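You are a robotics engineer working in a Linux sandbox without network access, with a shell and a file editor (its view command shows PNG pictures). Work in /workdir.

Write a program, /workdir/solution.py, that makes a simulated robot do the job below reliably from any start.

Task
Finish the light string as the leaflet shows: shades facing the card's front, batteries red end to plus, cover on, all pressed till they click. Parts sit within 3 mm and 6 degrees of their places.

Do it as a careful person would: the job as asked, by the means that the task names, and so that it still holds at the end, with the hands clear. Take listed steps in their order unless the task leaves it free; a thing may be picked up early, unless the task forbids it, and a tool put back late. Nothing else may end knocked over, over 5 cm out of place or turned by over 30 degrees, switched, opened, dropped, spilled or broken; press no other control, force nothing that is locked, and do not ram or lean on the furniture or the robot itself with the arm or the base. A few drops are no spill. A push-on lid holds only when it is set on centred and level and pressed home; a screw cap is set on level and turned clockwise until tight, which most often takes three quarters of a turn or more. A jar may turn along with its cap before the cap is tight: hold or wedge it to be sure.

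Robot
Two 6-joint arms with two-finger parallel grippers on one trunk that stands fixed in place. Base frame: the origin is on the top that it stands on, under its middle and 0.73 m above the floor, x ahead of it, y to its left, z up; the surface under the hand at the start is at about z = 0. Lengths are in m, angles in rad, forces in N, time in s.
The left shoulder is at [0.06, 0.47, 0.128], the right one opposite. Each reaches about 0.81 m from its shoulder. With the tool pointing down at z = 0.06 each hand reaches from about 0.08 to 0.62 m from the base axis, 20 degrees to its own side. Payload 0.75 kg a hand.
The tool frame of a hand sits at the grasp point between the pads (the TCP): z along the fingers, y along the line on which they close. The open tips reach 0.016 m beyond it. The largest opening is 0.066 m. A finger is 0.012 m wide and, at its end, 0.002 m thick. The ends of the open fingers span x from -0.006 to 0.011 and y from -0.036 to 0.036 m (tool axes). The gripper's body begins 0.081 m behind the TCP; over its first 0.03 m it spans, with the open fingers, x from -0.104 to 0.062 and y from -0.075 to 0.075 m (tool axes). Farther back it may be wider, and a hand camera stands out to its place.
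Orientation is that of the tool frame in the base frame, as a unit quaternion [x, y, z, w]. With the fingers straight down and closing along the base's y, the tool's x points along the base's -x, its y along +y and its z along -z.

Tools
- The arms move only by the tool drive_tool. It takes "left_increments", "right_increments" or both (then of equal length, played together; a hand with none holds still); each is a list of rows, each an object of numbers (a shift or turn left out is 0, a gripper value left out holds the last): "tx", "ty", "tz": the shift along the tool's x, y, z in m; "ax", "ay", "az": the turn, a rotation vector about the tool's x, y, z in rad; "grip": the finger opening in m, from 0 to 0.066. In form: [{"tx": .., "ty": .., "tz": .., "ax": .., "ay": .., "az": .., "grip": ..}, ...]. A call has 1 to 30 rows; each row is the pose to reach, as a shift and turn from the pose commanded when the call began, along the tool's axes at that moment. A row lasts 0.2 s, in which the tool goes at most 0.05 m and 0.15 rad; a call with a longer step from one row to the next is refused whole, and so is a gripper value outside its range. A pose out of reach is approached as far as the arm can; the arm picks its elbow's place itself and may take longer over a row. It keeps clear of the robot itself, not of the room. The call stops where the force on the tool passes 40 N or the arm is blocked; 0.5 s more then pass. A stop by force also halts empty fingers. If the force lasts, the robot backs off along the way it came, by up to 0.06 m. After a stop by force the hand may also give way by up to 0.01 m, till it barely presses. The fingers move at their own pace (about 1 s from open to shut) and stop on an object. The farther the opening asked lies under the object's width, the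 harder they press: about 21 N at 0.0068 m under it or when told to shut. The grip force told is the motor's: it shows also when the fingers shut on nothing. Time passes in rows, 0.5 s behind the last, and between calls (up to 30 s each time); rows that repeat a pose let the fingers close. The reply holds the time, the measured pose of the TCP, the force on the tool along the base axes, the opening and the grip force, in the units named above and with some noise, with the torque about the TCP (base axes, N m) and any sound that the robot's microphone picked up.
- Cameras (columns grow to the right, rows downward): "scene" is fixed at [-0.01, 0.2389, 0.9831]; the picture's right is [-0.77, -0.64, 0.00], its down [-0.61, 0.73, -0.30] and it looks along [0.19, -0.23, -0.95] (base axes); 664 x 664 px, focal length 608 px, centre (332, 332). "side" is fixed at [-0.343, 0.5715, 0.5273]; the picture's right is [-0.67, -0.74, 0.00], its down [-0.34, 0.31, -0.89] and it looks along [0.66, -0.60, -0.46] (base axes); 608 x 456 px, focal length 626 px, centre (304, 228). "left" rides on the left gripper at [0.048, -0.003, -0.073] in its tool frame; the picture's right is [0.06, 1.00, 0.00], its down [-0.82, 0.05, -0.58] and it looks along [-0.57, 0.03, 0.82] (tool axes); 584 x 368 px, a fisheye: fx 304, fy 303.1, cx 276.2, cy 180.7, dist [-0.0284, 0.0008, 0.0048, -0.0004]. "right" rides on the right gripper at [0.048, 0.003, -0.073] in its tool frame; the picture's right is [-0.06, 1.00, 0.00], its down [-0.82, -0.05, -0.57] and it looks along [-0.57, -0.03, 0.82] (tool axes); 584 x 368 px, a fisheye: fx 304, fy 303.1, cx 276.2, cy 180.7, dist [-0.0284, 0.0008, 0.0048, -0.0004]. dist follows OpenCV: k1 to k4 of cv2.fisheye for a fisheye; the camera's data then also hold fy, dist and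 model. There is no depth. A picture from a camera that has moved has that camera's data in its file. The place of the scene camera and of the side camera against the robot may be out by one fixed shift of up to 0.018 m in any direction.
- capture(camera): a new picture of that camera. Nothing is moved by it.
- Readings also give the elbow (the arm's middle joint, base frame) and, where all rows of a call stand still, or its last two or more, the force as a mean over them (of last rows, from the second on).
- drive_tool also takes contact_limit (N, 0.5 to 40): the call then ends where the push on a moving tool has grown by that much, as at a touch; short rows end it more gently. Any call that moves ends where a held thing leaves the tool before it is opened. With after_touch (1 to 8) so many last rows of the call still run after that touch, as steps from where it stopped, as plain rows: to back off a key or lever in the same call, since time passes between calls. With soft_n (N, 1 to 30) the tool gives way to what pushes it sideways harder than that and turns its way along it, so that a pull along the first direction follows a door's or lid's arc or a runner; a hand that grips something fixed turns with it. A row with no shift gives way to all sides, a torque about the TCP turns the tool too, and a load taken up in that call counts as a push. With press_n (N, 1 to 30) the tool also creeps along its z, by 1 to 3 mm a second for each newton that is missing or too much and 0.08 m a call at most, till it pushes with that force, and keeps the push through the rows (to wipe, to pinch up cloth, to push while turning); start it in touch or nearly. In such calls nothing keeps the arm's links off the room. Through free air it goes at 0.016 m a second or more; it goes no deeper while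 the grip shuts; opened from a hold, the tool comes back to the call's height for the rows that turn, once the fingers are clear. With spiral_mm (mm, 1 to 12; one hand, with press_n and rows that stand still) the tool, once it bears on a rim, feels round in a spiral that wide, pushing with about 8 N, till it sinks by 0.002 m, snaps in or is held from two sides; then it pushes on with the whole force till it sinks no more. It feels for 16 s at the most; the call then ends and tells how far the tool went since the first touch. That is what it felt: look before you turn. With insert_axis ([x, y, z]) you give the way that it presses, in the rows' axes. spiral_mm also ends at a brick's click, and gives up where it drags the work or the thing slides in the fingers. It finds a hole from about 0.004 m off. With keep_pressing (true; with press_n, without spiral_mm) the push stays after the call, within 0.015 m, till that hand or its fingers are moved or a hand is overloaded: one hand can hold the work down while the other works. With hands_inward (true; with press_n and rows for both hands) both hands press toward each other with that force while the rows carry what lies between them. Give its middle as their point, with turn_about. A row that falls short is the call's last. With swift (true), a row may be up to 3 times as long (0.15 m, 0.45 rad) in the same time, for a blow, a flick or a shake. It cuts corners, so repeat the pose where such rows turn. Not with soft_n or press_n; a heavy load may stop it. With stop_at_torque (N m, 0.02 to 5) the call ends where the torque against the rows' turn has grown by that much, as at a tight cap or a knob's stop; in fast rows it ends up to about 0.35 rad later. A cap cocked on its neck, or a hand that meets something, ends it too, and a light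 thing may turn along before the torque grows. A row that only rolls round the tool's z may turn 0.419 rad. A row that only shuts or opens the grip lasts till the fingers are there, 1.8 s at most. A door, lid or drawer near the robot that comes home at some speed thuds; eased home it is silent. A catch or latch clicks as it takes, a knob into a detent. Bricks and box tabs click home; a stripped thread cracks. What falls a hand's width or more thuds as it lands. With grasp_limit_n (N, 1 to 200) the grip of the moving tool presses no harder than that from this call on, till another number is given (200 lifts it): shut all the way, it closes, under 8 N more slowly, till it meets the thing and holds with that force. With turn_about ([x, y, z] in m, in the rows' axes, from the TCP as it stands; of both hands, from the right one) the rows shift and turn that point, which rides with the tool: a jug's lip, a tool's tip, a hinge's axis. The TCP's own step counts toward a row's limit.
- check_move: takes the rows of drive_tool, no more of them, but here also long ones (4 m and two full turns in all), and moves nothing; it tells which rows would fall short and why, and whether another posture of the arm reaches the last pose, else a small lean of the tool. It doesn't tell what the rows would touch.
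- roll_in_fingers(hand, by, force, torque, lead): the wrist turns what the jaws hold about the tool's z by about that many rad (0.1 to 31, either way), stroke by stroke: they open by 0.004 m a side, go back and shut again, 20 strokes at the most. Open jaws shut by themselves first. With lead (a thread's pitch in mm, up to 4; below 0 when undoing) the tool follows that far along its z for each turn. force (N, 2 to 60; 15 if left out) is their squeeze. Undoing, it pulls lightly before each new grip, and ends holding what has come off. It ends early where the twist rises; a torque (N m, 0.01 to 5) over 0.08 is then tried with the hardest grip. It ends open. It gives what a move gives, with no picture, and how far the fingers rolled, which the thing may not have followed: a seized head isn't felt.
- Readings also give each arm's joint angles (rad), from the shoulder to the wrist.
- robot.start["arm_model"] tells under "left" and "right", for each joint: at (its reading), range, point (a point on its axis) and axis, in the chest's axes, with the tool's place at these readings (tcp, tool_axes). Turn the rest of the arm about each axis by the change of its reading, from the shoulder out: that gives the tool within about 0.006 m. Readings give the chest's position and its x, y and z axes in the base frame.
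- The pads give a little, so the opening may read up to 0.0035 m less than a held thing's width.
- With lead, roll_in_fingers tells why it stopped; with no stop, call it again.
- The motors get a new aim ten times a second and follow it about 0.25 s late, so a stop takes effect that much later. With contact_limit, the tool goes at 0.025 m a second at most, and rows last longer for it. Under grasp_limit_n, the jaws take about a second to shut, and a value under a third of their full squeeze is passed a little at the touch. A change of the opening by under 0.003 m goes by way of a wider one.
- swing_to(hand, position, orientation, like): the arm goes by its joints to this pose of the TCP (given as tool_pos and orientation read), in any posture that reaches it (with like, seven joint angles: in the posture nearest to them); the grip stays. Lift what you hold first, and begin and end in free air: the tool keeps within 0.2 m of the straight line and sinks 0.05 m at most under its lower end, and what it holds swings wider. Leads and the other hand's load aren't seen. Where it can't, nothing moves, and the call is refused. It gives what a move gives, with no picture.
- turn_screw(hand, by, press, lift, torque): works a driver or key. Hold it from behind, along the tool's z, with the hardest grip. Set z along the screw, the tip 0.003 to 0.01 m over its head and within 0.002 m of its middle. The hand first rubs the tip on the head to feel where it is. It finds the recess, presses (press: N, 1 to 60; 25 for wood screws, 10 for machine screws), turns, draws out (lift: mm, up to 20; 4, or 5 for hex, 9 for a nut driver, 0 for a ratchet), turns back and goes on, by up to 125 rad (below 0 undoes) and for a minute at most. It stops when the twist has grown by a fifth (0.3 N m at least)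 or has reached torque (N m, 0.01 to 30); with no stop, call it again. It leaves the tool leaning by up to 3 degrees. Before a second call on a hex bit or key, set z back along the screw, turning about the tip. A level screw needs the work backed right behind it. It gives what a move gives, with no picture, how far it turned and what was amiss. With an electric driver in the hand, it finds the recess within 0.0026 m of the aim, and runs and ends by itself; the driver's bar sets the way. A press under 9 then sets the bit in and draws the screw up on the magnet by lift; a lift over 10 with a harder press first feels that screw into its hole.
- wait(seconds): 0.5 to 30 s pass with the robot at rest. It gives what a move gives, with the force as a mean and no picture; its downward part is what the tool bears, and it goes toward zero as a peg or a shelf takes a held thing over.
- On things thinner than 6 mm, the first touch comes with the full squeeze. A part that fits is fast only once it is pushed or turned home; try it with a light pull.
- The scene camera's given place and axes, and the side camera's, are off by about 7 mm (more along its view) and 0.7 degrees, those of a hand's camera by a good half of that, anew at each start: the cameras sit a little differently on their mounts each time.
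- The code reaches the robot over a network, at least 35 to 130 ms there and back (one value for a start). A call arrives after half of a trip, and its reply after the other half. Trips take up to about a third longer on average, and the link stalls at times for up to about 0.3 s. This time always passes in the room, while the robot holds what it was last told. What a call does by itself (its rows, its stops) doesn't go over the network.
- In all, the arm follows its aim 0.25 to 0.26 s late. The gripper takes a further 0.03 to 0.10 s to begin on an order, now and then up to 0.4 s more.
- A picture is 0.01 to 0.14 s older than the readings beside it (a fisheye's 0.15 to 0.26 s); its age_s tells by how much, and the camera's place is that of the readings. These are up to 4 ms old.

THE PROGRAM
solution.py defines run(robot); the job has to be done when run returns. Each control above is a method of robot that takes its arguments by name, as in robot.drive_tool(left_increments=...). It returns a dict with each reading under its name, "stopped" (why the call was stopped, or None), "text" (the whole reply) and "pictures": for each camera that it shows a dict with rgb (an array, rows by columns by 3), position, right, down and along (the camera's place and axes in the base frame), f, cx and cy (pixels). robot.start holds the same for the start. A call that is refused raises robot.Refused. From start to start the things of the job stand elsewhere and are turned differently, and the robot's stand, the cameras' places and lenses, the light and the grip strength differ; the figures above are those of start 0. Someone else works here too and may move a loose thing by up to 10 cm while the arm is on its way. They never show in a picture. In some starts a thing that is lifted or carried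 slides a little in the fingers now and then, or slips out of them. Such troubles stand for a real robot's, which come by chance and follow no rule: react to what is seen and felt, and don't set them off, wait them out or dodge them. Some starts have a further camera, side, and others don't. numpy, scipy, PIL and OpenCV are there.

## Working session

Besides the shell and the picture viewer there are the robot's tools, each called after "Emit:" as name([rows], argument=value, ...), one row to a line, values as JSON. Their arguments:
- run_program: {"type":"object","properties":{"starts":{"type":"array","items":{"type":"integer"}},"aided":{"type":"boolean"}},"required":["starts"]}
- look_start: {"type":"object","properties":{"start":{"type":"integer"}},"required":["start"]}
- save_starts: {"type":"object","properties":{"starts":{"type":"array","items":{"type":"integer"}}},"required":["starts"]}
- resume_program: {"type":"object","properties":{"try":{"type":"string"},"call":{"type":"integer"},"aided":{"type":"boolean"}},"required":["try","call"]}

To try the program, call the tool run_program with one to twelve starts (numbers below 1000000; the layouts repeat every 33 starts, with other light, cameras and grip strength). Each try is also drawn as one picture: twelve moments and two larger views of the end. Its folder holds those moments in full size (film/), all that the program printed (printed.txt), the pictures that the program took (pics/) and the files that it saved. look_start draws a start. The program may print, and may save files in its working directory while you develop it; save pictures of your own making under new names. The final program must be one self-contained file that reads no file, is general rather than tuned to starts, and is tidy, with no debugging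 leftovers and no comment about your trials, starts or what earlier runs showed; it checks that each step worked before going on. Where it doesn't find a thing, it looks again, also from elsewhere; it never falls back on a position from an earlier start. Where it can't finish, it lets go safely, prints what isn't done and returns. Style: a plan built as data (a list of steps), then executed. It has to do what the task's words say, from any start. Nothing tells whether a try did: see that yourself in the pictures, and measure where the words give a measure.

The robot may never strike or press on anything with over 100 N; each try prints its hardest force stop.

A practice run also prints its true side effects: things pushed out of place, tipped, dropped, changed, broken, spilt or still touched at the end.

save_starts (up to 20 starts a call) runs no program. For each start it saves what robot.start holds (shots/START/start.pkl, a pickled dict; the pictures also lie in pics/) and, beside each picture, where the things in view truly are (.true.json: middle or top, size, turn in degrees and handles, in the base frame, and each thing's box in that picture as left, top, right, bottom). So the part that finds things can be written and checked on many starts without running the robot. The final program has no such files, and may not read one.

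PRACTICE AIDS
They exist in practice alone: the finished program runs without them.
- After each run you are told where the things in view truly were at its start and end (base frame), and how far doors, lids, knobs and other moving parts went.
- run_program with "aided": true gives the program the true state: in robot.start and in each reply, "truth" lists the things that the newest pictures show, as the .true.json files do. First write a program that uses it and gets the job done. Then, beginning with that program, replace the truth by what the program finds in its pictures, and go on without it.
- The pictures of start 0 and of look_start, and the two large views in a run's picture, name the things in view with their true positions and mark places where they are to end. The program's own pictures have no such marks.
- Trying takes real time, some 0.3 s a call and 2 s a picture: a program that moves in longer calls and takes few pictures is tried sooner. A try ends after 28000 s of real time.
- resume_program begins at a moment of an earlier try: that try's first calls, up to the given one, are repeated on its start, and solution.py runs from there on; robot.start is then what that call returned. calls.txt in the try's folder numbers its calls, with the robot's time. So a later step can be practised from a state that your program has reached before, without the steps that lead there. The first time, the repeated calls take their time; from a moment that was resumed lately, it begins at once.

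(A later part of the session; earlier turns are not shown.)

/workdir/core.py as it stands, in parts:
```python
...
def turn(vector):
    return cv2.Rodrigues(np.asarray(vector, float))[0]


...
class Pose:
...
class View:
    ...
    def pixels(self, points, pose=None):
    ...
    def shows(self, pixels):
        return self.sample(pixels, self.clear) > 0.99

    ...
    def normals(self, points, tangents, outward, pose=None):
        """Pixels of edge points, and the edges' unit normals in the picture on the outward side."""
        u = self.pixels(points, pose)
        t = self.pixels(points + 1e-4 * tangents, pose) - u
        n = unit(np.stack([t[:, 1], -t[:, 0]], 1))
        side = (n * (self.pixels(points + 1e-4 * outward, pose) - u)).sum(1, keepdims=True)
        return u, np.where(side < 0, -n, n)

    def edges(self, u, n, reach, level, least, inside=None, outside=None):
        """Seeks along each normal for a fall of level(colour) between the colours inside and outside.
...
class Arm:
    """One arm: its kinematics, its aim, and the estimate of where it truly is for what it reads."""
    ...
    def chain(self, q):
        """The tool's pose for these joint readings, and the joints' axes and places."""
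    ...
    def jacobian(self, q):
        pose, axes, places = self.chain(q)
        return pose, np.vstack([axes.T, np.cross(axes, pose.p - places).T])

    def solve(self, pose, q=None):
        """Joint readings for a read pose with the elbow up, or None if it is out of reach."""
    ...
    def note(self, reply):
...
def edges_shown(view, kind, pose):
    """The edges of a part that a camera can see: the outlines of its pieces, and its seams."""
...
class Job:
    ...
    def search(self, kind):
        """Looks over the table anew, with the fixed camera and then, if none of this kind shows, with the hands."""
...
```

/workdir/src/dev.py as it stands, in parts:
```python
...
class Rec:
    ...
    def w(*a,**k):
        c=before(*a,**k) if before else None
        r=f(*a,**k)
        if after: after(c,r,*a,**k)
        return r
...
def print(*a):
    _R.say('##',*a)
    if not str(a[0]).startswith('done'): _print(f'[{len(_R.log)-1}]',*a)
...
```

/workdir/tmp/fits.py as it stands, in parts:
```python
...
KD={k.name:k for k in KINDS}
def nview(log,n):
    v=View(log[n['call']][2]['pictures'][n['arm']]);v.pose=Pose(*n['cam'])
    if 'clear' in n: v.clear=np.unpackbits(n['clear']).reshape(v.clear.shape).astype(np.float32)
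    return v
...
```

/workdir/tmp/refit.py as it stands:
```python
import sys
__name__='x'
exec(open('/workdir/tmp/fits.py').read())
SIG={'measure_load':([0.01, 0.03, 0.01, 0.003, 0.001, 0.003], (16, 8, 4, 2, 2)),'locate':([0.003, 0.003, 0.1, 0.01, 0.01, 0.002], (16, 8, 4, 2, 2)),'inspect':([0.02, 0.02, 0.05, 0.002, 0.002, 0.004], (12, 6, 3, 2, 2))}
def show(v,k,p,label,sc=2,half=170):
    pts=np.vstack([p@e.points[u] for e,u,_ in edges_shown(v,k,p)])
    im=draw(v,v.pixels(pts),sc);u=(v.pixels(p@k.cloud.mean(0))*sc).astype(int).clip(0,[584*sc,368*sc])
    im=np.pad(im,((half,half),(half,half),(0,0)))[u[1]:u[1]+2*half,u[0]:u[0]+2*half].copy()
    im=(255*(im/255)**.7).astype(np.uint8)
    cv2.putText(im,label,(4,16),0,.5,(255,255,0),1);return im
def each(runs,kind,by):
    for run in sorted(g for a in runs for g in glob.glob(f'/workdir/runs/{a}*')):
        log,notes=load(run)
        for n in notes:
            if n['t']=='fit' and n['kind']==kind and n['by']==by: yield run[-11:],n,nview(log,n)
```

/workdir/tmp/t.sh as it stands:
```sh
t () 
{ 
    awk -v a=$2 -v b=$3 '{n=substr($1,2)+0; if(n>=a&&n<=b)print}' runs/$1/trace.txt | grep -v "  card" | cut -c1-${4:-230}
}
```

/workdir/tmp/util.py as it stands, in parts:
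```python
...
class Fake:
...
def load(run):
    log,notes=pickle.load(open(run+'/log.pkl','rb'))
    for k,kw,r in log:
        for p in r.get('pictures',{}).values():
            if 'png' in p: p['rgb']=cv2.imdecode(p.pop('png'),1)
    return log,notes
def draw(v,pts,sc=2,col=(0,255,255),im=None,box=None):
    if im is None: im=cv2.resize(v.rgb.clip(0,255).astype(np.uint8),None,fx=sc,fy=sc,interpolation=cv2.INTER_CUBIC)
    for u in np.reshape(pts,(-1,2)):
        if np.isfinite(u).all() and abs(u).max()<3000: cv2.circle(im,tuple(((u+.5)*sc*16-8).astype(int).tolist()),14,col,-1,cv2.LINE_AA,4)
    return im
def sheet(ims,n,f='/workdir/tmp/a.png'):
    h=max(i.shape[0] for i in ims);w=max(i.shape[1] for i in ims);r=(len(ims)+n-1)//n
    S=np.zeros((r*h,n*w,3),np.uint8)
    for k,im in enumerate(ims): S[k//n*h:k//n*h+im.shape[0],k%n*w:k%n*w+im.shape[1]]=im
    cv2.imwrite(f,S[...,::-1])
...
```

```bash
cd /workdir && . tmp/t.sh; t 015_start3 52 80 170; echo; t 015_start9 47 76 170; echo; t 015_start6 53 80 170; echo; t 015_start19 116 150 200
```

```text
[52] PICK cauldron [120.2   1.1   0. ] yaw 0.9 right [120.2   1.1   0. ] yaw 0.9 
[55]    locate True cauldron share 0.80 moved [-0.  -0.5 -0.1 -0.9] at [119.7   1.   -0.9]
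[66]   grip 0 -> 0.036 tool [125.6   4.3  25.4] Fz 0.2
[70]    load cauldron n 14 share 0.67 moved [ -2.1 -16.1   0.1   1.6  -0.1   4.7] at [ 4.8 -0.1 27.7]
[70] SET_DOWN right right
[74]    load cauldron n 14 share 0.67 moved [ 2.4 -0.3 -0.   0.  -0.1  0. ] at [ 4.8 -0.1 27.8]
[79]   lower False left -0.6 miss [-0.2 -0.4  0.6] z [32.7 28.9 26.4 26. ] Fz [ 1.6  0.3  1.7 11.2]

[47] PICK cauldron [100.6  60.7   0. ] yaw -0.2 right [100.6  60.7   0. ] yaw -0.2 
[51]    locate True cauldron share 0.86 moved [-0.  -1.4 -0.8 -1.2] at [99.2 59.9 -1.2]
[62]   grip 0 -> 0.0363 tool [104.4  67.2  29. ] Fz -0.6
[66]    load cauldron n 2 share 0.76 moved [-4.7 -9.8 -0.1  1.6 -0.  11.7] at [ 4.8 -0.  34.7]
[66] SET_DOWN right right
[70]    load cauldron n 14 share 0.67 moved [ 0.3 -4.6  0.  -0.2 -0.   0.1] at [ 4.7 -0.  34.8]
[75]   lower False left -1.9 miss [-0.5 -0.2  1.9] z [35.8 32.6 29.7 28.3] Fz [1.4 2.4 2.1 7.8]

[53] PICK cauldron [99.6 63.2  0. ] yaw 0.8 right [99.6 63.2  0. ] yaw 0.8 
[56]    locate True cauldron share 0.79 moved [-0.  -0.2 -0.9 -1.4] at [99.4 62.3 -1.4]
[67]   grip 0 -> 0.0368 tool [102.8  70.   27.5] Fz 0.7
[71]    load cauldron n 1 share 0.77 moved [ 12.2 -17.5   0.1  -0.5  -0.3   5.3] at [ 2.7 -0.3 28.3]
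[71] SET_DOWN right right
[75]    load cauldron n 14 share 0.61 moved [ 7.8  6.3  0.   0.3 -0.2 -0.2] at [ 3.  -0.4 28.1]
[79]   lower False left 0.6 miss [ 0.7 -0.1 -0.6] z [31.2 28.5 27. ] Fz [1.4 1.9 6.6]

[116] PICK cover [ 103.9 -336.2   -0.9] yaw -117.9 right [ 103.9 -336.2   -0.9] yaw -117.9 
[119]     ["right hand out of reach, approached as far as the arm can: row 15 (row 15: the arm would meet the robot's body; short by 0.018 m and 0.017 rad)"]
[119] ## carry cover: the right hand was stopped: out of reach
[119] RECOVER
[125] PICK cover [ 103.9 -336.2   -0.9] yaw -117.9 right [ 103.9 -336.2   -0.9] yaw 62.1 
[129]    locate True cover share 0.67 moved [ 3.5 -0.2  1.2  0.4] at [ 103.7 -335.    -0.4]
[139]   grip 0 -> 0.0088 tool [ 102.8 -329.9   28.6] Fz 0.2
[140] SET_DOWN right right
[144]    load cover n 12 share 0.94 moved [-15.7 597.3  18.6  -1.8  -0.   20.9] at [11.7 -0.  47.8]
[149]   lower False left 1.6 miss [ 2.1  1.9 -1.6] z [34.3 28.4 26.6 26.6] Fz [ 2.1  2.9  6.8 11.2]
```

```bash
cd /workdir && cat > tmp/calls.py <<'E'
import sys
exec(open('/workdir/tmp/util.py').read())
np.set_printoptions(precision=1)
run=glob.glob('/workdir/runs/'+sys.argv[1])[0]
log,notes=pickle.load(open(run+'/log.pkl','rb'))
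for i in range(int(sys.argv[2]),int(sys.argv[3])+1):
    k,kw,r=log[i]
    if k=='drive_tool':
        h='left' if 'left_increments' in kw else 'right'
        rows=kw[h+'_increments']
        print(i,h[0],len(rows),np.array([rows[-1][x] for x in('tx','ty','tz','ax','ay','az')])*1000,rows[-1].get('grip'),np.array(r[h+'_tool_pos'])*1000,r[h+'_force'],r[h+'_gripper_width'],*([r[h+'_joint angles']] if len(sys.argv)>4 else []))
    elif k!='check_move': print(i,k)
E
python3 tmp/calls.py 015_start9 51 63 q; python3 tmp/calls.py 015_start6 57 67
```

```text
51 capture
52 r 3 [  3.3  -2.1  -1.4 -18.1  10.   -6.3] 0.052 [101.4  75.7  44.5] [0.8, 10.5, -0.1] 0.0521 [1.518, 0.778, 0.0, 0.981, -0.063, 1.386, 1.511]
53 r 3 [ -0.2   3.4  -6.4 -24.1  -0.   -1.1] None [100.7  77.5  46.8] [-0.4, 2.3, -2.1] 0.0521 [1.518, 0.771, 0.0, 0.984, -0.059, 1.377, 1.51]
54 r 3 [ -1.6   2.   -6.6 -17.   -7.2  -2.7] None [101.5  79.6  54.3] [0.5, 6.3, -2.2] 0.0521 [1.518, 0.759, 0.0, 0.984, -0.063, 1.37, 1.503]
55 r 5 [ 2.5 -4.9 47.  33.4  8.5 10.5] None [101.9  80.4  25.6] [0.5, 1.3, 1.6] 0.0521 [1.517, 0.782, 0.0, 1.038, -0.063, 1.283, 1.511]
56 r 3 [  2.   -1.4   7.   12.5   2.2 -16.9] None [100.8  76.9  13.4] [-0.4, -6.7, -0.1] 0.0521 [1.517, 0.805, 0.0, 1.038, -0.059, 1.29, 1.501]
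57 r 3 [ -2.6   4.9 -15.5 -37.1 -10.2  13.5] None [101.4  78.8  14.5] [0.3, 1.5, -2.3] 0.0521 [1.518, 0.803, 0.0, 1.038, -0.063, 1.283, 1.51]
58 r 3 [ 1.1 -0.6 -1.4  1.9  5.9 -9.3] None [100.6  78.3  15.8] [-0.4, 4.2, -2.3] 0.0521 [1.518, 0.801, 0.0, 1.037, -0.059, 1.288, 1.506]
59 r 3 [-0.8  1.2 -0.7 -6.7 -3.9 -0.8] None [100.6  78.9  16.8] [-0.5, 3.1, -2.5] 0.0521 [1.518, 0.799, 0.0, 1.035, -0.059, 1.286, 1.504]
60 r 3 [ 0.3  2.5 10.8  6.6  1.   5.8] None [101.4  84.1  20.1] [0.3, -3.6, 0.6] 0.0521 [1.518, 0.799, 0.0, 1.025, -0.061, 1.274, 1.504]
61 r 3 [ -4.2   3.4  -9.4 -25.4  -2.5   1.3] None [102.2  85.1  20.1] [0.1, 1.3, -1.9] 0.0521 [1.518, 0.799, 0.0, 1.025, -0.066, 1.269, 1.504]
62 r 3 [0. 0. 0. 0. 0. 0.] 0.0 [101.9  86.8  20.8] [0.4, 4.5, -0.6] 0.0363 [1.518, 0.798, 0.0, 1.025, -0.065, 1.262, 1.504]
63 r 6 [ -1.4   1.5 -75.1   9.8   1.7   8.1] None [100.7  83.2  89.8] [0.3, -0.5, -2.9] 0.0362 [1.52, 0.752, 0.0, 0.876, -0.063, 1.48, 1.503]
57 r 3 [-12.9  -8.5  -0.   -1.   43.2  12. ] 0.052 [93.3 67.6 53.4] [0.3, 8.8, -0.6] 0.0519
58 r 3 [  7.5   4.8  -8.2 -30.7 -16.9  -7.1] None [87.9 71.  60.4] [1.1, 7.2, -2.3] 0.0519
59 r 3 [-1.3  1.3 -0.  -6.3 -6.6 -1.2] None [89.  72.2 60.9] [0.6, 6.5, -1.3] 0.0519
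60 r 5 [-3.2 -3.3 44.5 27.7 22.1  9.9] None [89.4 74.3 30.8] [-0.4, 0.0, 1.4] 0.0519
61 r 3 [  3.7  -2.3   4.1  16.9 -12.2  -7.2] None [90.4 69.4 23.2] [-0.1, -7.5, 0.1] 0.0519
62 r 3 [  0.2   5.5 -13.9 -41.1   7.3  -2.5] None [89.1 73.7 23.9] [0.8, 0.7, -1.6] 0.0519
63 r 3 [-3.2 -2.5 -0.3 11.3 -5.2  2.3] None [89.1 71.3 24. ] [0.4, 1.2, -1.4] 0.0519
64 r 3 [ 0.2  1.4 -0.2 -7.2  1.6  5.5] None [89.1 72.2 25.1] [0.3, 0.8, -2.0] 0.0519
65 r 3 [-0.1 -1.5 14.9 16.5  0.4 -0. ] None [89.3 76.  24.9] [0.1, 0.7, 1.9] 0.0519
66 r 3 [  1.4   6.4 -10.5 -31.8  -1.8  -3.7] None [89.6 77.9 25.7] [0.6, -1.8, -1.1] 0.0519
67 r 3 [0. 0. 0. 0. 0. 0.] 0.0 [89.6 80.2 27.7] [0.4, 3.7, 0.7] 0.0368
```

```bash
cd /workdir && cat > tmp/lag.py <<'E'
# collects (run, arm, before, aim, q, touching, previous aims) by replay
exec(open('/workdir/tmp/util.py').read())
import types
out=[]
for run in sorted(g for a in sys.argv[1:] for g in glob.glob(f'/workdir/runs/{a}*')):
    log,_=pickle.load(open(run+'/log.pkl','rb'))
    st=log[0][2]
    for p in st['pictures'].values(): p['rgb']=np.zeros((4,4,3),np.uint8)
    arms={n:Arm(Fake(st),n) for n in('left','right')}
    cmd={n:a.chain(a.aim)[0] for n,a in arms.items()}
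    for i,(k,kw,r) in enumerate(log):
        if k!='drive_tool': continue
        h='left' if 'left_increments' in kw else 'right';a=arms[h]
        rows=kw[h+'_increments'];before=a.q.copy();aim0=a.aim.copy()
        base=cmd[h];aims=[]
        for row in rows[:-2]:
            x=[row[c] for c in('tx','ty','tz','ax','ay','az')]
            cmd[h]=base@Pose(turn(x[3:]),np.array(x[:3]))
            q=a.solve(cmd[h],a.aim); a.aim=a.aim if q is None else q; aims.append(a.aim)
        a.note(r)
        if r['stopped'] or 'out of reach' in r['text']:
            a.aim=a.q.copy();cmd[h]=a.read;continue
        pose,J=a.jacobian(a.q)
        out.append(dict(run=run[-11:],i=i,h=h,before=before,aim0=aim0,aim=a.aim.copy(),prev=aims[-2] if len(aims)>1 else aim0,q=a.q.copy(),F=a.force,lever=J[5],n=len(rows),z=pose.p[2]))
pickle.dump(out,open('/workdir/tmp/lag.pkl','wb'));print(len(out))
E
python3 tmp/lag.py 014 015 && cat > tmp/lag2.py <<'E'
import pickle,numpy as np
np.set_printoptions(suppress=True,linewidth=170,precision=1)
D=pickle.load(open('/workdir/tmp/lag.pkl','rb'))
A=lambda k:np.array([d[k] for d in D])
q,aim,bef,prev,lev,F,z=A('q'),A('aim'),A('before'),A('prev'),A('lever'),A('F'),A('z');run=A('run');h=A('h')
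lag=(aim-q)*1000;mv=q-bef;last=aim-prev
for j in range(6):
    ok=(abs(mv[:,j])>.004)&(np.sign(mv[:,j])==np.sign(last[:,j]))&(z>.055)&(abs(last[:,j])>.002)
    print('joint',j)
    L=abs(lev[:,1]) if j!=2 else abs(lev[:,2])
    for lo,hi in zip(np.percentile(L,[0,20,40,60,80,93]),np.percentile(L,[20,40,60,80,93,100])):
        s=ok&(L>=lo)&(L<hi);p=lag[s&(mv[:,j]>0),j];n=lag[s&(mv[:,j]<0),j]
        print(f'  lever {lo:.2f}-{hi:.2f} n {len(p)},{len(n)} +{np.median(p):.1f}({p.std():.1f}) -{np.median(n):.1f}({n.std():.1f}) play {(np.median(p)-np.median(n))/2:.1f} sag {(np.median(p)+np.median(n))/2:.1f}')
E
python3 tmp/lag2.py
```

```text
8072
joint 0
  lever 0.09-0.29 n 145,254 +4.2(5.8) -0.4(8.9) play 1.9 sag 2.3
  lever 0.29-0.37 n 144,80 +2.8(4.6) --5.4(4.1) play 4.1 sag -1.3
  lever 0.37-0.40 n 105,57 +3.5(3.4) --4.7(3.6) play 4.1 sag -0.6
  lever 0.40-0.46 n 155,55 +2.5(3.6) --4.9(3.9) play 3.7 sag -1.2
  lever 0.46-0.51 n 68,33 +1.6(2.8) --5.1(2.8) play 3.4 sag -1.8
  lever 0.51-0.58 n 33,7 +0.9(3.1) --5.9(1.9) play 3.4 sag -2.5
joint 1
  lever 0.09-0.29 n 210,346 +7.5(5.2) --4.3(6.2) play 5.9 sag 1.6
  lever 0.29-0.37 n 277,246 +6.8(5.3) --10.1(5.1) play 8.5 sag -1.6
  lever 0.37-0.40 n 258,159 +6.1(5.8) --14.8(6.0) play 10.4 sag -4.3
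  lever 0.40-0.46 n 263,162 +5.0(5.6) --18.8(5.7) play 11.9 sag -6.9
  lever 0.46-0.51 n 131,111 +4.1(5.3) --20.2(6.2) play 12.1 sag -8.0
  lever 0.51-0.58 n 39,49 +6.3(6.8) --22.7(7.6) play 14.5 sag -8.2
joint 2
  lever 0.03-0.24 n 56,37 +2.7(3.9) --12.4(4.8) play 7.6 sag -4.9
  lever 0.24-0.26 n 267,42 +3.5(4.7) --10.4(4.2) play 7.0 sag -3.4
  lever 0.26-0.27 n 196,173 +3.9(5.2) --12.2(4.8) play 8.0 sag -4.2
  lever 0.27-0.28 n 279,378 +3.8(6.2) --12.7(5.7) play 8.2 sag -4.4
  lever 0.28-0.29 n 170,260 +4.9(6.3) --11.8(7.2) play 8.3 sag -3.5
  lever 0.29-0.31 n 107,90 +3.3(7.1) --12.7(8.9) play 8.0 sag -4.7
joint 3
  lever 0.09-0.29 n 96,170 +5.1(10.9) --0.0(11.1) play 2.5 sag 2.5
  lever 0.29-0.37 n 121,136 +4.5(10.1) -0.3(10.9) play 2.1 sag 2.4
  lever 0.37-0.40 n 155,146 +3.9(8.7) -0.9(9.1) play 1.5 sag 2.4
  lever 0.40-0.46 n 151,151 +7.2(7.5) -3.8(7.7) play 1.7 sag 5.5
  lever 0.46-0.51 n 98,99 +6.9(7.8) -4.1(8.4) play 1.4 sag 5.5
  lever 0.51-0.58 n 64,55 +7.2(5.5) -4.0(5.8) play 1.6 sag 5.6
joint 4
  lever 0.09-0.29 n 310,404 +6.9(6.2) -3.6(6.5) play 1.6 sag 5.2
  lever 0.29-0.37 n 228,394 +5.1(5.7) -1.7(5.3) play 1.7 sag 3.4
  lever 0.37-0.40 n 227,335 +4.2(4.7) -1.2(4.9) play 1.5 sag 2.7
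  lever 0.40-0.46 n 236,384 +2.7(5.6) --0.9(5.3) play 1.8 sag 0.9
  lever 0.46-0.51 n 131,260 +1.1(4.9) --1.8(4.4) play 1.5 sag -0.4
  lever 0.51-0.58 n 70,129 +0.4(6.3) --1.4(5.5) play 0.9 sag -0.5
joint 5
  lever 0.09-0.29 n 202,282 +2.4(9.6) -1.9(11.1) play 0.3 sag 2.2
  lever 0.29-0.37 n 195,107 +1.9(8.0) --6.4(7.6) play 4.2 sag -2.3
  lever 0.37-0.40 n 162,114 +2.7(7.1) --4.7(6.6) play 3.7 sag -1.0
  lever 0.40-0.46 n 189,100 +3.0(5.2) --7.3(6.3) play 5.2 sag -2.1
  lever 0.46-0.51 n 87,47 +0.9(4.2) --7.3(4.4) play 4.1 sag -3.2
  lever 0.51-0.58 n 39,23 +2.5(3.0) --6.4(3.5) play 4.5 sag -2.0
```

```bash
cd /workdir && cat > tmp/lag3.py <<'E'
import pickle,numpy as np
np.set_printoptions(suppress=True,linewidth=170,precision=1)
D=pickle.load(open('/workdir/tmp/lag.pkl','rb'))
R={j:[] for j in range(6)};S={j:[] for j in range(6)}
for a,b in zip(D,D[1:]):
    if a['run']!=b['run'] or a['h']!=b['h'] or abs(b['q']-a['q'])[:5].max()>.2 or abs(b['q']-a['q'])[5]>.3 or max(abs(a['F'][2]),abs(b['F'][2]))>4.5: continue
    for j in range(6):
        ma,mb=(a['q']-a['before'])[j],(b['q']-b['before'])[j]
        if min(abs(ma),abs(mb))<.003: continue
        if np.sign(ma)!=np.sign((a['aim']-a['prev'])[j]) or np.sign(mb)!=np.sign((b['aim']-b['prev'])[j]): continue
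        d=((b['aim']-b['q'])-(a['aim']-a['q']))[j]*np.sign(mb)*1000
        (R if ma*mb<0 else S)[j].append((a['run']+a['h'][0],abs(b['lever'][1]),d/2 if ma*mb<0 else d,abs(mb),abs(ma)))
for j in range(6):
    r=R[j];L=np.array([x[1] for x in r]);p=np.array([x[2] for x in r]);m=np.array([x[3] for x in r])
    print('joint',j,len(r),'by lever',[f'{np.median(p[s]):.1f}({p[s].std():.1f})' for lo,hi in((0,.25),(.25,.33),(.33,.4),(.4,.47),(.47,.52),(.52,.7)) for s in [(L>=lo)&(L<hi)] if s.sum()>3],
      'by move',[f'{np.median(p[s]):.1f}' for lo,hi in((0,.006),(.006,.012),(.012,.03),(.03,1)) for s in [(m>=lo)&(m<hi)] if s.sum()>3],'same dir sd %.1f'%np.std([x[2] for x in S[j]]))
    if j<3:
        c=np.polyfit(L,p,1);print('   fit',c,'resid %.1f'%(p-np.polyval(c,L)).std())
        print('   per run',np.array([np.median((p/np.polyval(c,L))[[x[0]==k for x in r]]) for k in sorted({x[0] for x in r}) if k[-1]=='r']).round(2).tolist())
E
python3 tmp/lag3.py
```

```text
joint 0 238 by lever ['3.4(1.7)', '3.6(1.6)', '3.7(1.5)', '3.2(1.4)', '3.1(1.2)', '2.4(1.1)'] by move ['4.0', '3.1', '2.1', '3.6'] same dir sd 3.3
   fit [-2.5  4.3] resid 1.5
   per run [0.78, 1.02, 1.31, 0.96, 1.4, 1.2, 0.91, 0.82, 0.97, 1.08, 0.96, 1.34, 1.26, 1.32, 1.33, 1.01, 1.16]
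joint 1 501 by lever ['6.4(2.0)', '7.8(1.6)', '9.6(1.4)', '11.5(1.8)', '13.0(1.8)', '11.9(2.8)'] by move ['9.8', '9.5', '8.3', '9.3'] same dir sd 2.7
   fit [22.9  1.3] resid 1.7
   per run [0.91, 0.88, 1.01, 0.97, 1.0, 0.9, 1.12, 1.04, 0.92, 0.98, 1.07, 0.95, 0.99, 0.99, 0.98, 1.01, 1.1]
joint 2 253 by lever ['7.2(2.0)', '6.7(2.7)', '7.4(2.2)', '7.1(3.0)', '7.7(4.8)', '0.4(7.1)'] by move ['0.7', '6.2', '6.0', '7.8'] same dir sd 3.7
   fit [-5.  9.] resid 3.7
   per run [0.89, 0.89, 1.04, 1.1, 1.41, 1.1, 0.89, 0.73, 0.25, 0.83, 1.1, 0.89, 0.87, 1.07, 1.21, 1.07]
joint 3 1256 by lever ['1.0(1.5)', '1.2(1.7)', '1.1(1.6)', '1.3(1.5)', '1.4(1.4)', '1.2(1.4)'] by move ['2.4', '1.2', '-0.1', '0.8'] same dir sd 3.5
joint 4 865 by lever ['0.9(1.5)', '0.1(1.9)', '0.4(2.1)', '0.4(2.2)', '0.1(2.6)', '-1.0(3.6)'] by move ['1.3', '-0.1', '-1.5', '1.0'] same dir sd 3.7
joint 5 518 by lever ['2.2(2.8)', '2.6(2.3)', '2.7(2.2)', '3.6(2.3)', '3.3(2.0)', '3.1(1.7)'] by move ['3.8', '2.8', '1.2', '4.4'] same dir sd 4.7
```

```bash
cd /workdir && cat > tmp/carry.py <<'E'
import sys,re,glob,collections
N=collections.Counter();E=collections.Counter()
num=lambda s:[float(x) for x in re.findall(r'-?\d+\.?\d*',s)]
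for run in sorted(g for a in sys.argv[1:] for g in glob.glob(f'/workdir/runs/{a}*')):
    out=[];k=None
    for l in open(run+'/trace.txt'):
        if 'PICK' in l: k=l.split()[2][:3];z0=num(l.split('[',2)[2])[2]
        elif 'ADJUST' in l: k=None
        elif k is None: continue
        elif 'grip 0 ->' in l: z=num(l.split('tool')[1])[2];zg=z;N[k]+=1;x=None
        elif '   load' in l:
            a=num(l.split('moved')[1])
            ref=z-(4 if k=='bat' and a[8]<z-2 else 0)
            if a[8]-ref>3 or abs(a[1])>100: out.append(f'{l.split()[0]}{k} dz{a[8]-ref:.1f} p{a[1]:.0f}');E[k+' slide']+=1
            z=a[8]
        elif '##' in l and 'done' not in l:
            out.append(l.split()[0]+k+(' DROP' if 'left the tool' in l else ' TROUBLE')+f' zg{zg}');E[k+' drop']+='left the' in l
    if out: print(run[-11:],' | '.join(out))
print(dict(N),dict(E))
E
python3 tmp/carry.py 015; python3 tmp/calls.py 015_start3 94 111; python3 tmp/calls.py 015_start9 291 300
```

```text
015_start19 [119]cov TROUBLE zg24.2 | [144]cov dz19.2 p597 | [174]cov dz5.3 p-8 | [341]cov dz6.4 p37
/015_start3 [111]bat DROP zg22.3 | [166]cov dz5.7 p11 | [170]cov dz3.8 p-1 | [326]cov DROP zg34.7 | [350]cov dz-9.0 p-145 | [391]cau dz5.1 p-17 | [477]cau dz4.6 p-12
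/015_start6 [169]cov DROP zg29.6 | [379]cov DROP zg33.5 | [505]cov dz6.5 p29 | [534]cau dz4.8 p-13
/015_start7 [360]cov dz5.5 p32 | [479]cau dz4.4 p-14 | [511]bat dz4.7 p-18
/015_start9 [66]cau dz5.7 p-10 | [154]cov dz4.2 p-45 | [300]bat DROP zg20.4 | [352]cov dz4.2 p-2 | [413]bat dz5.5 p-9 | [436]cov dz4.7 p-54 | [467]cau dz4.4 p-6 | [497]bat DROP zg19.6
{'cau': 30, 'bat': 28, 'cov': 32} {'cov drop': 3, 'cov slide': 11, 'bat drop': 3, 'cau slide': 6, 'bat slide': 2}
94 r 3 [ 0.5  0.7 -0.  -3.4  2.7  0. ] None [ 288.5 -289.9   24.5] [0.4, -0.3, 1.4] 0.0279
95 r 3 [ 2.2 -1.5 -6.8 -3.8 15.5  8.4] None [ 285.6 -289.5   26.2] [1.7, 1.9, -1.3] 0.0279
96 r 3 [ -0.3   2.6  -0.  -12.8  -1.4  -8.2] None [ 287.9 -289.1   27.4] [2.5, 0.5, 0.1] 0.0279
97 r 3 [-0.9 -1.1 -0.   5.7 -4.5 -0. ] None [ 286.3 -291.5   27.8] [2.2, 1.3, -0.7] 0.0279
98 r 3 [ 2.8  0.9 -0.  -4.3 14.1  7.7] None [ 286.9 -288.4   27.7] [1.7, 2.0, -1.4] 0.0279
99 r 3 [ -4.   -2.3  11.2  17.2 -26.6  -8.4] None [ 286.9 -289.9   20.6] [0.5, 0.6, 2.6] 0.0279
100 r 3 [  1.5   3.   -3.1 -10.7  11.9  -4.9] None [ 286.8 -290.1   20.4] [0.1, -0.8, 0.1] 0.0279
101 r 3 [0. 0. 0. 0. 0. 0.] 0.0 [ 287.  -290.    20.5] [-2.2, 0.5, 0.0] 0.0128
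102 r 6 [  1.6   3.5 -77.3 -13.8   7.2  13.7] None [ 288.5 -289.7   94.1] [-0.2, 0.6, -1.9] 0.0128
104 r 7 [140.4 -14.1   9.4  14.4  -8.    4.2] None [ 275.5 -150.3   88.4] [-1.5, -3.0, -1.3] 0.0128
105 capture
108 r 11 [-213.5  112.6   37.1    6.5   21.3    3.1] None [ 390.1 -357.7   58.6] [-0.1, 0.0, 1.8] 0.0128
109 capture
110 r 4 [ -3.8  -2.6  34.9  22.5 -25.5  -8.9] None [ 392.9 -360.5   29.4] [-1.0, -1.3, 12.3] 0.0
111 r 3 [ 0.  -0.1  3.   0.1  0.1 -0.2] None [ 393.4 -360.5   29.7] [0.3, 0.1, 2.8] 0.0
291 r 3 [ 2.5 -1.  -0.   5.  12.3  8.6] None [ 182.6 -244.2   19.6] [-0.2, -0.1, 0.6] 0.0281
292 r 3 [ -2.7   1.3  -0.   -6.7 -13.4  -8.8] None [ 184.  -243.6   19.5] [-0.2, -0.8, 1.5] 0.0281
293 r 3 [  0.6   1.2  -0.   -5.8   3.  -12.1] None [ 184.8 -243.1   19.3] [0.0, -0.4, 1.2] 0.0281
294 r 3 [ 1.6  0.4 -0.  -1.9  8.2  1.6] None [ 183.6 -242.8   18.9] [0.1, -1.3, 0.5] 0.0281
295 r 3 [-0.7  0.   4.1  0.2 -7.7  6.9] None [ 185.1 -240.9   17. ] [1.3, -0.1, 2.3] 0.0281
296 r 3 [ -4.2   4.7  -5.2 -21.7 -10.3   0.9] None [ 184.8 -240.1   17.1] [-0.5, 1.2, -1.2] 0.0281
297 r 3 [0. 0. 0. 0. 0. 0.] 0.0 [ 185.  -239.6   17.2] [0.6, 2.2, -0.2] 0.0127
298 r 6 [ -4.3   1.3 -77.3  -1.9  -9.8   9.6] None [ 185.5 -241.7   91.8] [-0.4, 0.1, -2.9] 0.0
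300 r 16 [ -42.7  143.    15.8   38.1  -27.2 1588.2] None [ 186.8 -240.5   92. ] [2.3, 3.4, 0.5] 0.0
```

```bash
cd /workdir && rm -f tmp/a.png && python3 - <<'E'
exec(open('/workdir/tmp/util.py').read())
log,notes=load('/workdir/runs/014_start7')
ims=[]
for i,(k,kw,r) in enumerate(log):
    if k=='capture' and kw['camera']=='scene' and i>572 and not ims:
        im=r['pictures']['scene']['rgb'];ims.append(cv2.resize(im[230:530,280:580],None,fx=2,fy=2,interpolation=cv2.INTER_CUBIC))
for i in (515,516,517,518,519,514,513,512,511,510):
    if log[i][0]=='capture' and len(ims)<2: ims.append(log[i][2]['pictures'][log[i][1]['camera']]['rgb'])
sheet(ims,2)
E
```

```text
(no output)
```

View /workdir/tmp/a.png

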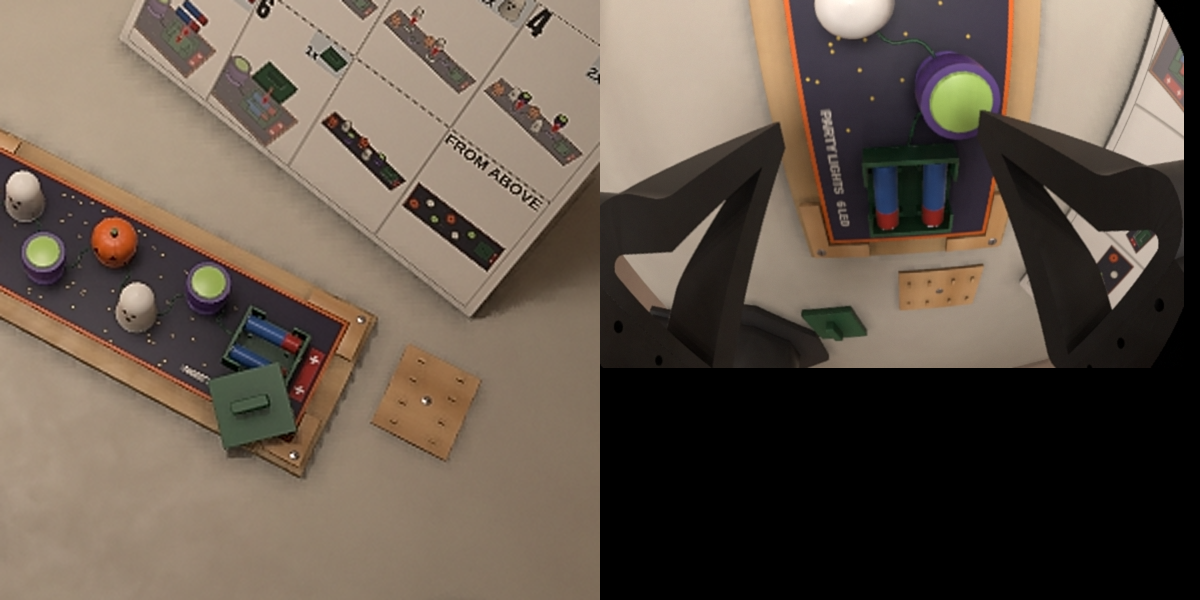

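```bash
cd /workdir
for r in runs/014_*; do awk '/SET_ON/{n++} /SET_ON/{k=0} /fit measure_load battery/{if($1!=l){x=$(NF-2);z=$NF};l=$1;k=1} /  lower/{if(k)printf "%s(x%s z%s l%s) ",$1,x,z,$5} /PRESS|SET_DOWN/{k=0} /INSPECT/{if(x!="")printf "I[%s %s] | ",$(NF-2),$(NF-1);x=""}' $r/trace.txt | sed 's/\[//g; s/\]//g' | cut -c1-330; echo; done
```

```text
403(x3.3 z17.7 l4.3) I0. -1.6 | 471(x2.9 z19.3 l3.8) I-0. -0.8 | 

424(x-0.1 z l4.1) I0.1 -0.8 | 494(x2.7 z19.6 l3.1) I0. -1.3 | 

491(x3.1 z17.5 l3.1) I0. -1.6 | 567(x3. z18.9 l2.9) I0.1 -0.5 | 

450(x4.7 z21.3 l2.3) I0.2 -0.9 | 519(x5.5 z18.9 l3.0) I-0. -1.1 | 

395(x3.8 z21.9 l3.5) I0. -1.4 | 465(x-0.1 z l1.3) I-0.4 0. | 

435(x3.3 z19.3 l4.1) I0. -1.3 | 505(x3. z19.2 l3.5) I-0. -1.4 | 

511(x3.7 z20.7 l3.5) I-0.2 -1.2 | 573(x4.9 z20.2 l3.1) I0.1 -1.3 | 

409(x0.9 z19.2 l8.1) 422(x0.7 z20.1 l11.9) 437(x1.2 z19.9 l12.6) 453(x1.5 z19.7 l13.3) 477(x1.9 z19.1 l3.3) I-0.2 -1.3 | 539(x2.1 z18.7 l8.8) 555(x3.5 z20.3 l14.6) 570(x3.9 z17.6 l13.1) 587(x3. z19.6 l11.9) 601(x3. z19.6 l11.9) 614(x2.8 z19.7 l-1.6) 652(x0.4 z19.9 l14.4) 664(x0.4 z20.1 l14.2) 678(x0.7 z19.8 l14.3) 687(x-0.2 z l1

413(x3.2 z19.3 l3.6) I-0.3 -1.3 | 475(x2.5 z20.1 l0.9) I0. -1.3 | 

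425(x1.3 z20.7 l3.4) I0.1 -1.2 | 491(x-0.1 z l3.3) I-0. -1.2 | 

606(x2.2 z21.1 l3.4) I0. -0.5 | 672(x2.6 z18.3 l2.9) I-1.2 -1. | 

416(x3.4 z17.6 l3.0) I-0.1 -1.3 | 481(x2.2 z20.6 l4.4) I-0.2 -0.7 | 
```

```bash
cd /workdir && rm -f tmp/a.png && python3 - <<'E'
exec(open('/workdir/tmp/refit.py').read())
log,notes=load('/workdir/runs/014_start5')
ims=[]
calls=sorted({n['call'] for n in notes if n['t']=='fit' and n['by']=='measure_load' and n['kind']=='battery'})
print(calls)
for c in calls[2:6]:
    im=log[c][2]['pictures']['right']['rgb'];im=cv2.resize(im[60:300,150:410],None,fx=2.2,fy=2.2,interpolation=cv2.INTER_CUBIC)
    im=(255*(im/255)**.65).astype(np.uint8);cv2.putText(im,str(c),(4,16),0,.5,(255,255,0),1);ims.append(im)
sheet(ims,2)
E
```

```text
[388, 395, 412, 428, 441, 460, 522, 525, 543, 558, 574, 592, 609, 634, 640, 655, 668, 681, 693]
```

View /workdir/tmp/a.png

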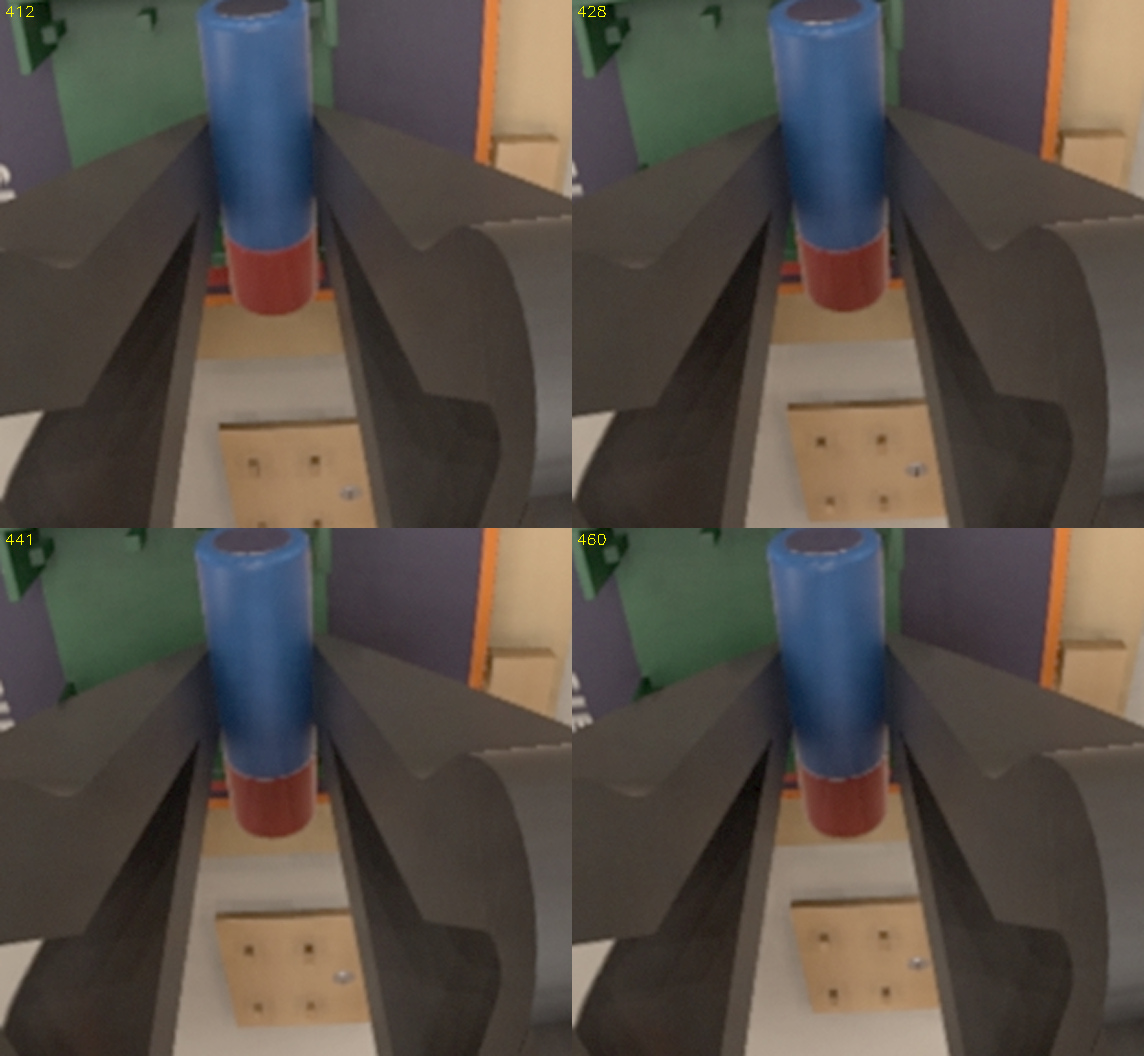

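```bash
cd /workdir && cat > tmp/insp.py <<'E'
import sys,re,glob,collections,numpy as np
np.set_printoptions(suppress=True,precision=1,linewidth=170)
num=lambda s:[float(x) for x in re.findall(r'-?\d+\.?\d*',s)]
D=collections.defaultdict(list);L=collections.defaultdict(list)
for run in sorted(g for a in sys.argv[1:] for g in glob.glob(f'/workdir/runs/{a}*')):
    last=None;low=[]
    for l in open(run+'/trace.txt'):
        if 'INSPECT' in l: last=num(l.split('INSPECT')[1])
        elif 'SET_ON' in l: low=[];on=True
        elif re.search('PRESS|SET_DOWN|ADJUST|PICK',l): on=False
        elif '  lower' in l and on: low.append(num(l.split('left')[1])[:3])
        elif 'done: fit' in l: k=l.split('fit ')[1].strip();D[k].append(last);L[k].append((len(low),*(low[0] if low else [0,0,0])))
for k,v in D.items():
    v=np.array(v);w=np.array(L[k]);print(f'{k:24}',len(v),'mean',v[:,2:].mean(0),'sd',v[:,2:].std(0),'tries',w[:,0].astype(int)[w[:,0]!=1],'miss',np.median(w[:,1:],0))
E
python3 tmp/insp.py 014
```

```text
a pumpkin on bulb 1      12 mean [ 9.7 -1.5  0.   1.4] sd [19.7  0.3  0.1  0.4] tries [] miss [0.2 0.  0.2]
a pumpkin on bulb 4      12 mean [ 6.9 -0.5 -0.   0.4] sd [7.6 1.2 0.1 1. ] tries [2] miss [ 0.   0.2 -0.5]
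a ghost on bulb 2        12 mean [-1.4 -1.8 -0.1  0.6] sd [7.6 0.2 0.1 0.3] tries [3 4] miss [0.9 0.2 0.2]
a ghost on bulb 5        12 mean [ 2.6 -2.1  0.2  1.1] sd [10.4  0.2  0.1  0.2] tries [] miss [ 0.8  0.2 -0.2]
a cauldron on bulb 3     12 mean [ 0.  -1.  -0.2  0.9] sd [0.  0.2 0.1 0.3] tries [] miss [-0.2  0.2  0. ]
a cauldron on bulb 6     12 mean [ 0.  -0.7 -0.2  0.4] sd [0.  0.2 0.1 0.2] tries [3 4] miss [ 0.2  0.2 -0.2]
the rear battery         12 mean [-1.4 -0.  -1.2 -2. ] sd [4.8 0.1 0.3 0.9] tries [5] miss [ 3.5 -0.5 -0.5]
the front battery        12 mean [-4.   0.  -1.  -1.7] sd [7.9 0.1 0.3 0.9] tries [5] miss [ 3.1 -0.4 -0.6]
the cover                11 mean [-2.1 -0.2  0.4  0.3] sd [3.7 0.1 0.2 0.2] tries [3 3 5] miss [ 0.5 -0.3 -0.5]
```

```bash
cd /workdir && rm -f tmp/a.png && cat > tmp/resid.py <<'E'
exec(open('/workdir/tmp/refit.py').read())
def show2(v,k,p,label,sc=3,half=200,reach=3):
    im=cv2.resize((255*(v.rgb/255)**.7).astype(np.uint8),None,fx=sc,fy=sc,interpolation=cv2.INTER_CUBIC)
    for edge,used,bl in edges_shown(v,k,p):
        u,n=v.normals(p@edge.points,edge.tangents@p.R.T,edge.outward@p.R.T)
        f,w=v.edges(u,n,reach,tint,4 if k.faint else 6,edge.inside,edge.outside)
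        vis=used&v.shows(u+3*n)&v.shows(u-3*n);e=((u-f)*n).sum(1)
        draw(v,u[vis&(w>0)&(abs(e)<1.2)],sc,(0,255,0),im);draw(v,u[vis&(w>0)&(abs(e)>=1.2)],sc,(255,255,0),im);draw(v,u[vis&(w==0)],sc,(255,0,255),im)
    u=(v.pixels(p@k.cloud.mean(0))*sc).astype(int).clip(0,[584*sc,368*sc])
    im=np.pad(im,((half,half),(half,half),(0,0)))[u[1]:u[1]+2*half,u[0]:u[0]+2*half].copy()
    cv2.putText(im,label,(4,16),0,.5,(255,255,0),1);return im
def finals(run,kind,by='measure_load'):
    log,notes=load(glob.glob('/workdir/runs/'+run)[0]);D={}
    for n in notes:
        if n['t']=='fit' and n['by']==by and n['kind']==kind and (n['call'] not in D or n['share']>D[n['call']]['share']+.1): D[n['call']]=n
    return [(n,nview(log,n)) for n in D.values()]
E
python3 - <<'E'
exec(open('/workdir/tmp/resid.py').read())
ims=[]
for run,k,sel in(('014_start8','ghost',(0,1,3)),('014_start8','pumpkin',(0,)),('014_start3','pumpkin',(0,)),('014_start10','cauldron',(1,))):
    F=finals(run,k)
    for i in sel:
        n,v=F[i];ims.append(show2(v,KD[k],Pose(*n['pose']),f"{n['call']} {n['share']:.2f}",2,190))
sheet(ims,3)
E
```

```text
(no output)
```

View /workdir/tmp/a.png

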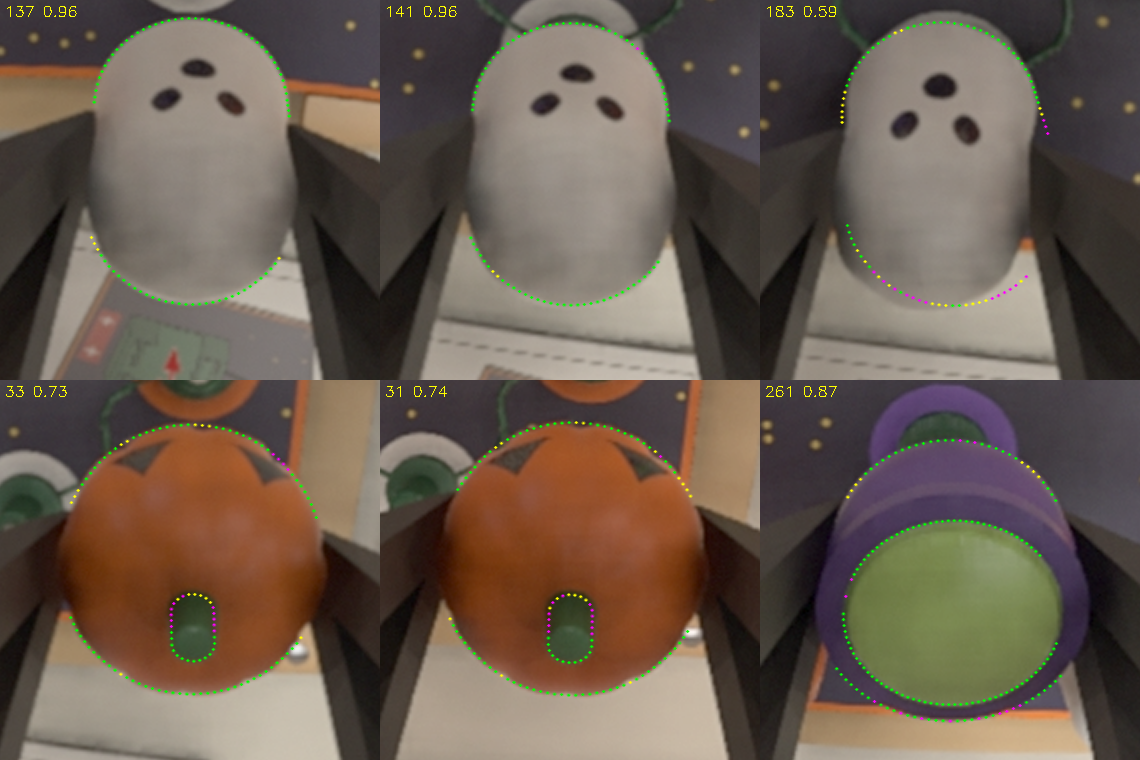

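```bash
cd /workdir && awk '{n=substr($1,2)+0; if(n>=134&&n<=182)print}' runs/014_start8/trace.txt | awk '/measure_load/{ if ($1==last) next; last=$1} {print}' | cut -c1-250; python3 tmp/calls.py 014_start8 141 158 | cut -c1-130
```

```text
[134] SET_ON left [304.8  96.7  16. ] yaw 0.2 
[137]    fit measure_load ghost share 0.96 moved [-5.8 21.5  0.4  1.3  0.2  0.3] at [ 4.5  0.2 28.3]
[137]    face shown 1.05 turn -0.1 yaw 0.1
[137]    card 200 [-2.6 -9.1 -1.8 -1.5 -1.   0.9]
[141]    fit measure_load ghost share 0.96 moved [  4.  -42.8   0.2  -0.   -0.   -0.6] at [ 4.5  0.2 27.7]
[141]    face shown 0.23 turn 0.6 yaw -0.5
[141]    card 150 [ 0.6 -2.9 -0.8 -0.2 -0.3  0. ]
[156]   lower False left 7.8 miss [-1.3 -0.7 -7.8] z [68.5 66.6 63.1 62.  60.8 57.9 56.9 55.7 54.5] Fz [3.1 1.1 1.8 1.2 1.1 0.8 2.4 4.  3.3 2.8 3.6 6. ]
[160]    fit measure_load ghost share 0.65 moved [43.5 -4.6  0.9  2.5 -0.5 -2.9] at [ 7.1 -0.3 24.8]
[160]    face shown 0.25 turn -17.7 yaw 17.8
[160]    card 51 [-32.3 -22.1   2.3  -3.2   6.8 -15.7]
[174]   lower False left 16.6 miss [  0.2  -1.5 -16.6] z [73.7 70.4 68.4 66.3 65.1 64.8 64. ] Fz [1.4 0.4 1.6 1.6 4.5 4.2 5.1]
141 capture
142 l 3 [-6.2 -0.9  0.4  5.6 35.7  8.3] None [296.3  95.6  76.5] [-3.9, 4.6, -0.7] 0.0317
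143 l 3 [-3.3  1.2 -0.2 -1.1 -8.8 -5.8] None [299.1  96.7  77.2] [-3.2, 2.7, -0.3] 0.0317
144 l 3 [ 2.2 -0.1 -0.   0.3 10.9 -4.2] None [298.6  96.7  77.3] [-2.1, 4.5, -1.7] 0.0317
145 l 3 [ 1.2  2.8  5.3 -7.4  4.4 -1.3] None [298.5  96.6  75.1] [0.3, -0.5, 3.1] 0.0317
146 l 3 [-0.1  0.1  2.  -0.1 -0.1 -0.3] None [298.9  96.4  73.3] [1.2, -0.7, 1.1] 0.0317
147 l 3 [ 0.1  0.4  2.  -1.3  1.1 -0.5] None [299.1  96.2  71.5] [0.3, 0.0, 1.8] 0.0317
148 l 3 [ 0.2  0.5  2.  -1.9  1.7 -0.5] None [298.7  96.9  68.5] [1.2, -0.9, 1.2] 0.0317
149 l 3 [-0.1  0.1  2.  -0.1 -0.1 -0.3] None [299.   96.4  66.6] [-0.4, -0.3, 1.1] 0.0317
150 l 3 [ 0.1  0.3  2.  -1.   1.1 -0.6] None [298.   98.   63.1] [-1.2, 1.6, 0.8] 0.0317
151 l 3 [-0.5 -0.9  2.   5.2 -2.1 -1. ] None [298.4  97.5  62. ] [-1.5, 3.1, 2.4] 0.0317
152 l 3 [-0.3 -0.5  2.   3.4 -1.2 -0.9] None [300.4  97.5  60.8] [-0.2, 2.0, 4.0] 0.0319
153 l 3 [ 1.  -0.4  2.   2.9  5.6 -3.7] None [300.1  97.5  57.9] [-0.5, 2.0, 3.3] 0.0319
154 l 3 [ 0.3 -0.2  2.   1.8  2.2 -2. ] None [300.2  97.3  56.9] [0.6, 1.0, 2.8] 0.0319
155 l 3 [-0.1  0.3  2.  -0.5  0.1 -0.4] None [300.   97.4  55.7] [0.1, 2.1, 3.6] 0.0319
156 l 3 [-0.2  0.1  2.   0.  -0.3 -0.4] None [300.2  97.2  54.5] [-0.8, 2.9, 6.0] 0.0319
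157 l 3 [ -3.   -1.2  -7.4   1.2 -13.   -1.7] None [300.1  97.6  54.3] [-2.7, 3.2, -0.5] 0.0319
158 l 4 [  3.8  -5.5 -32.   13.8 -20.2  21.2] None [298.9  96.9  78.4] [1.0, -1.1, -3.4] 0.0319
```

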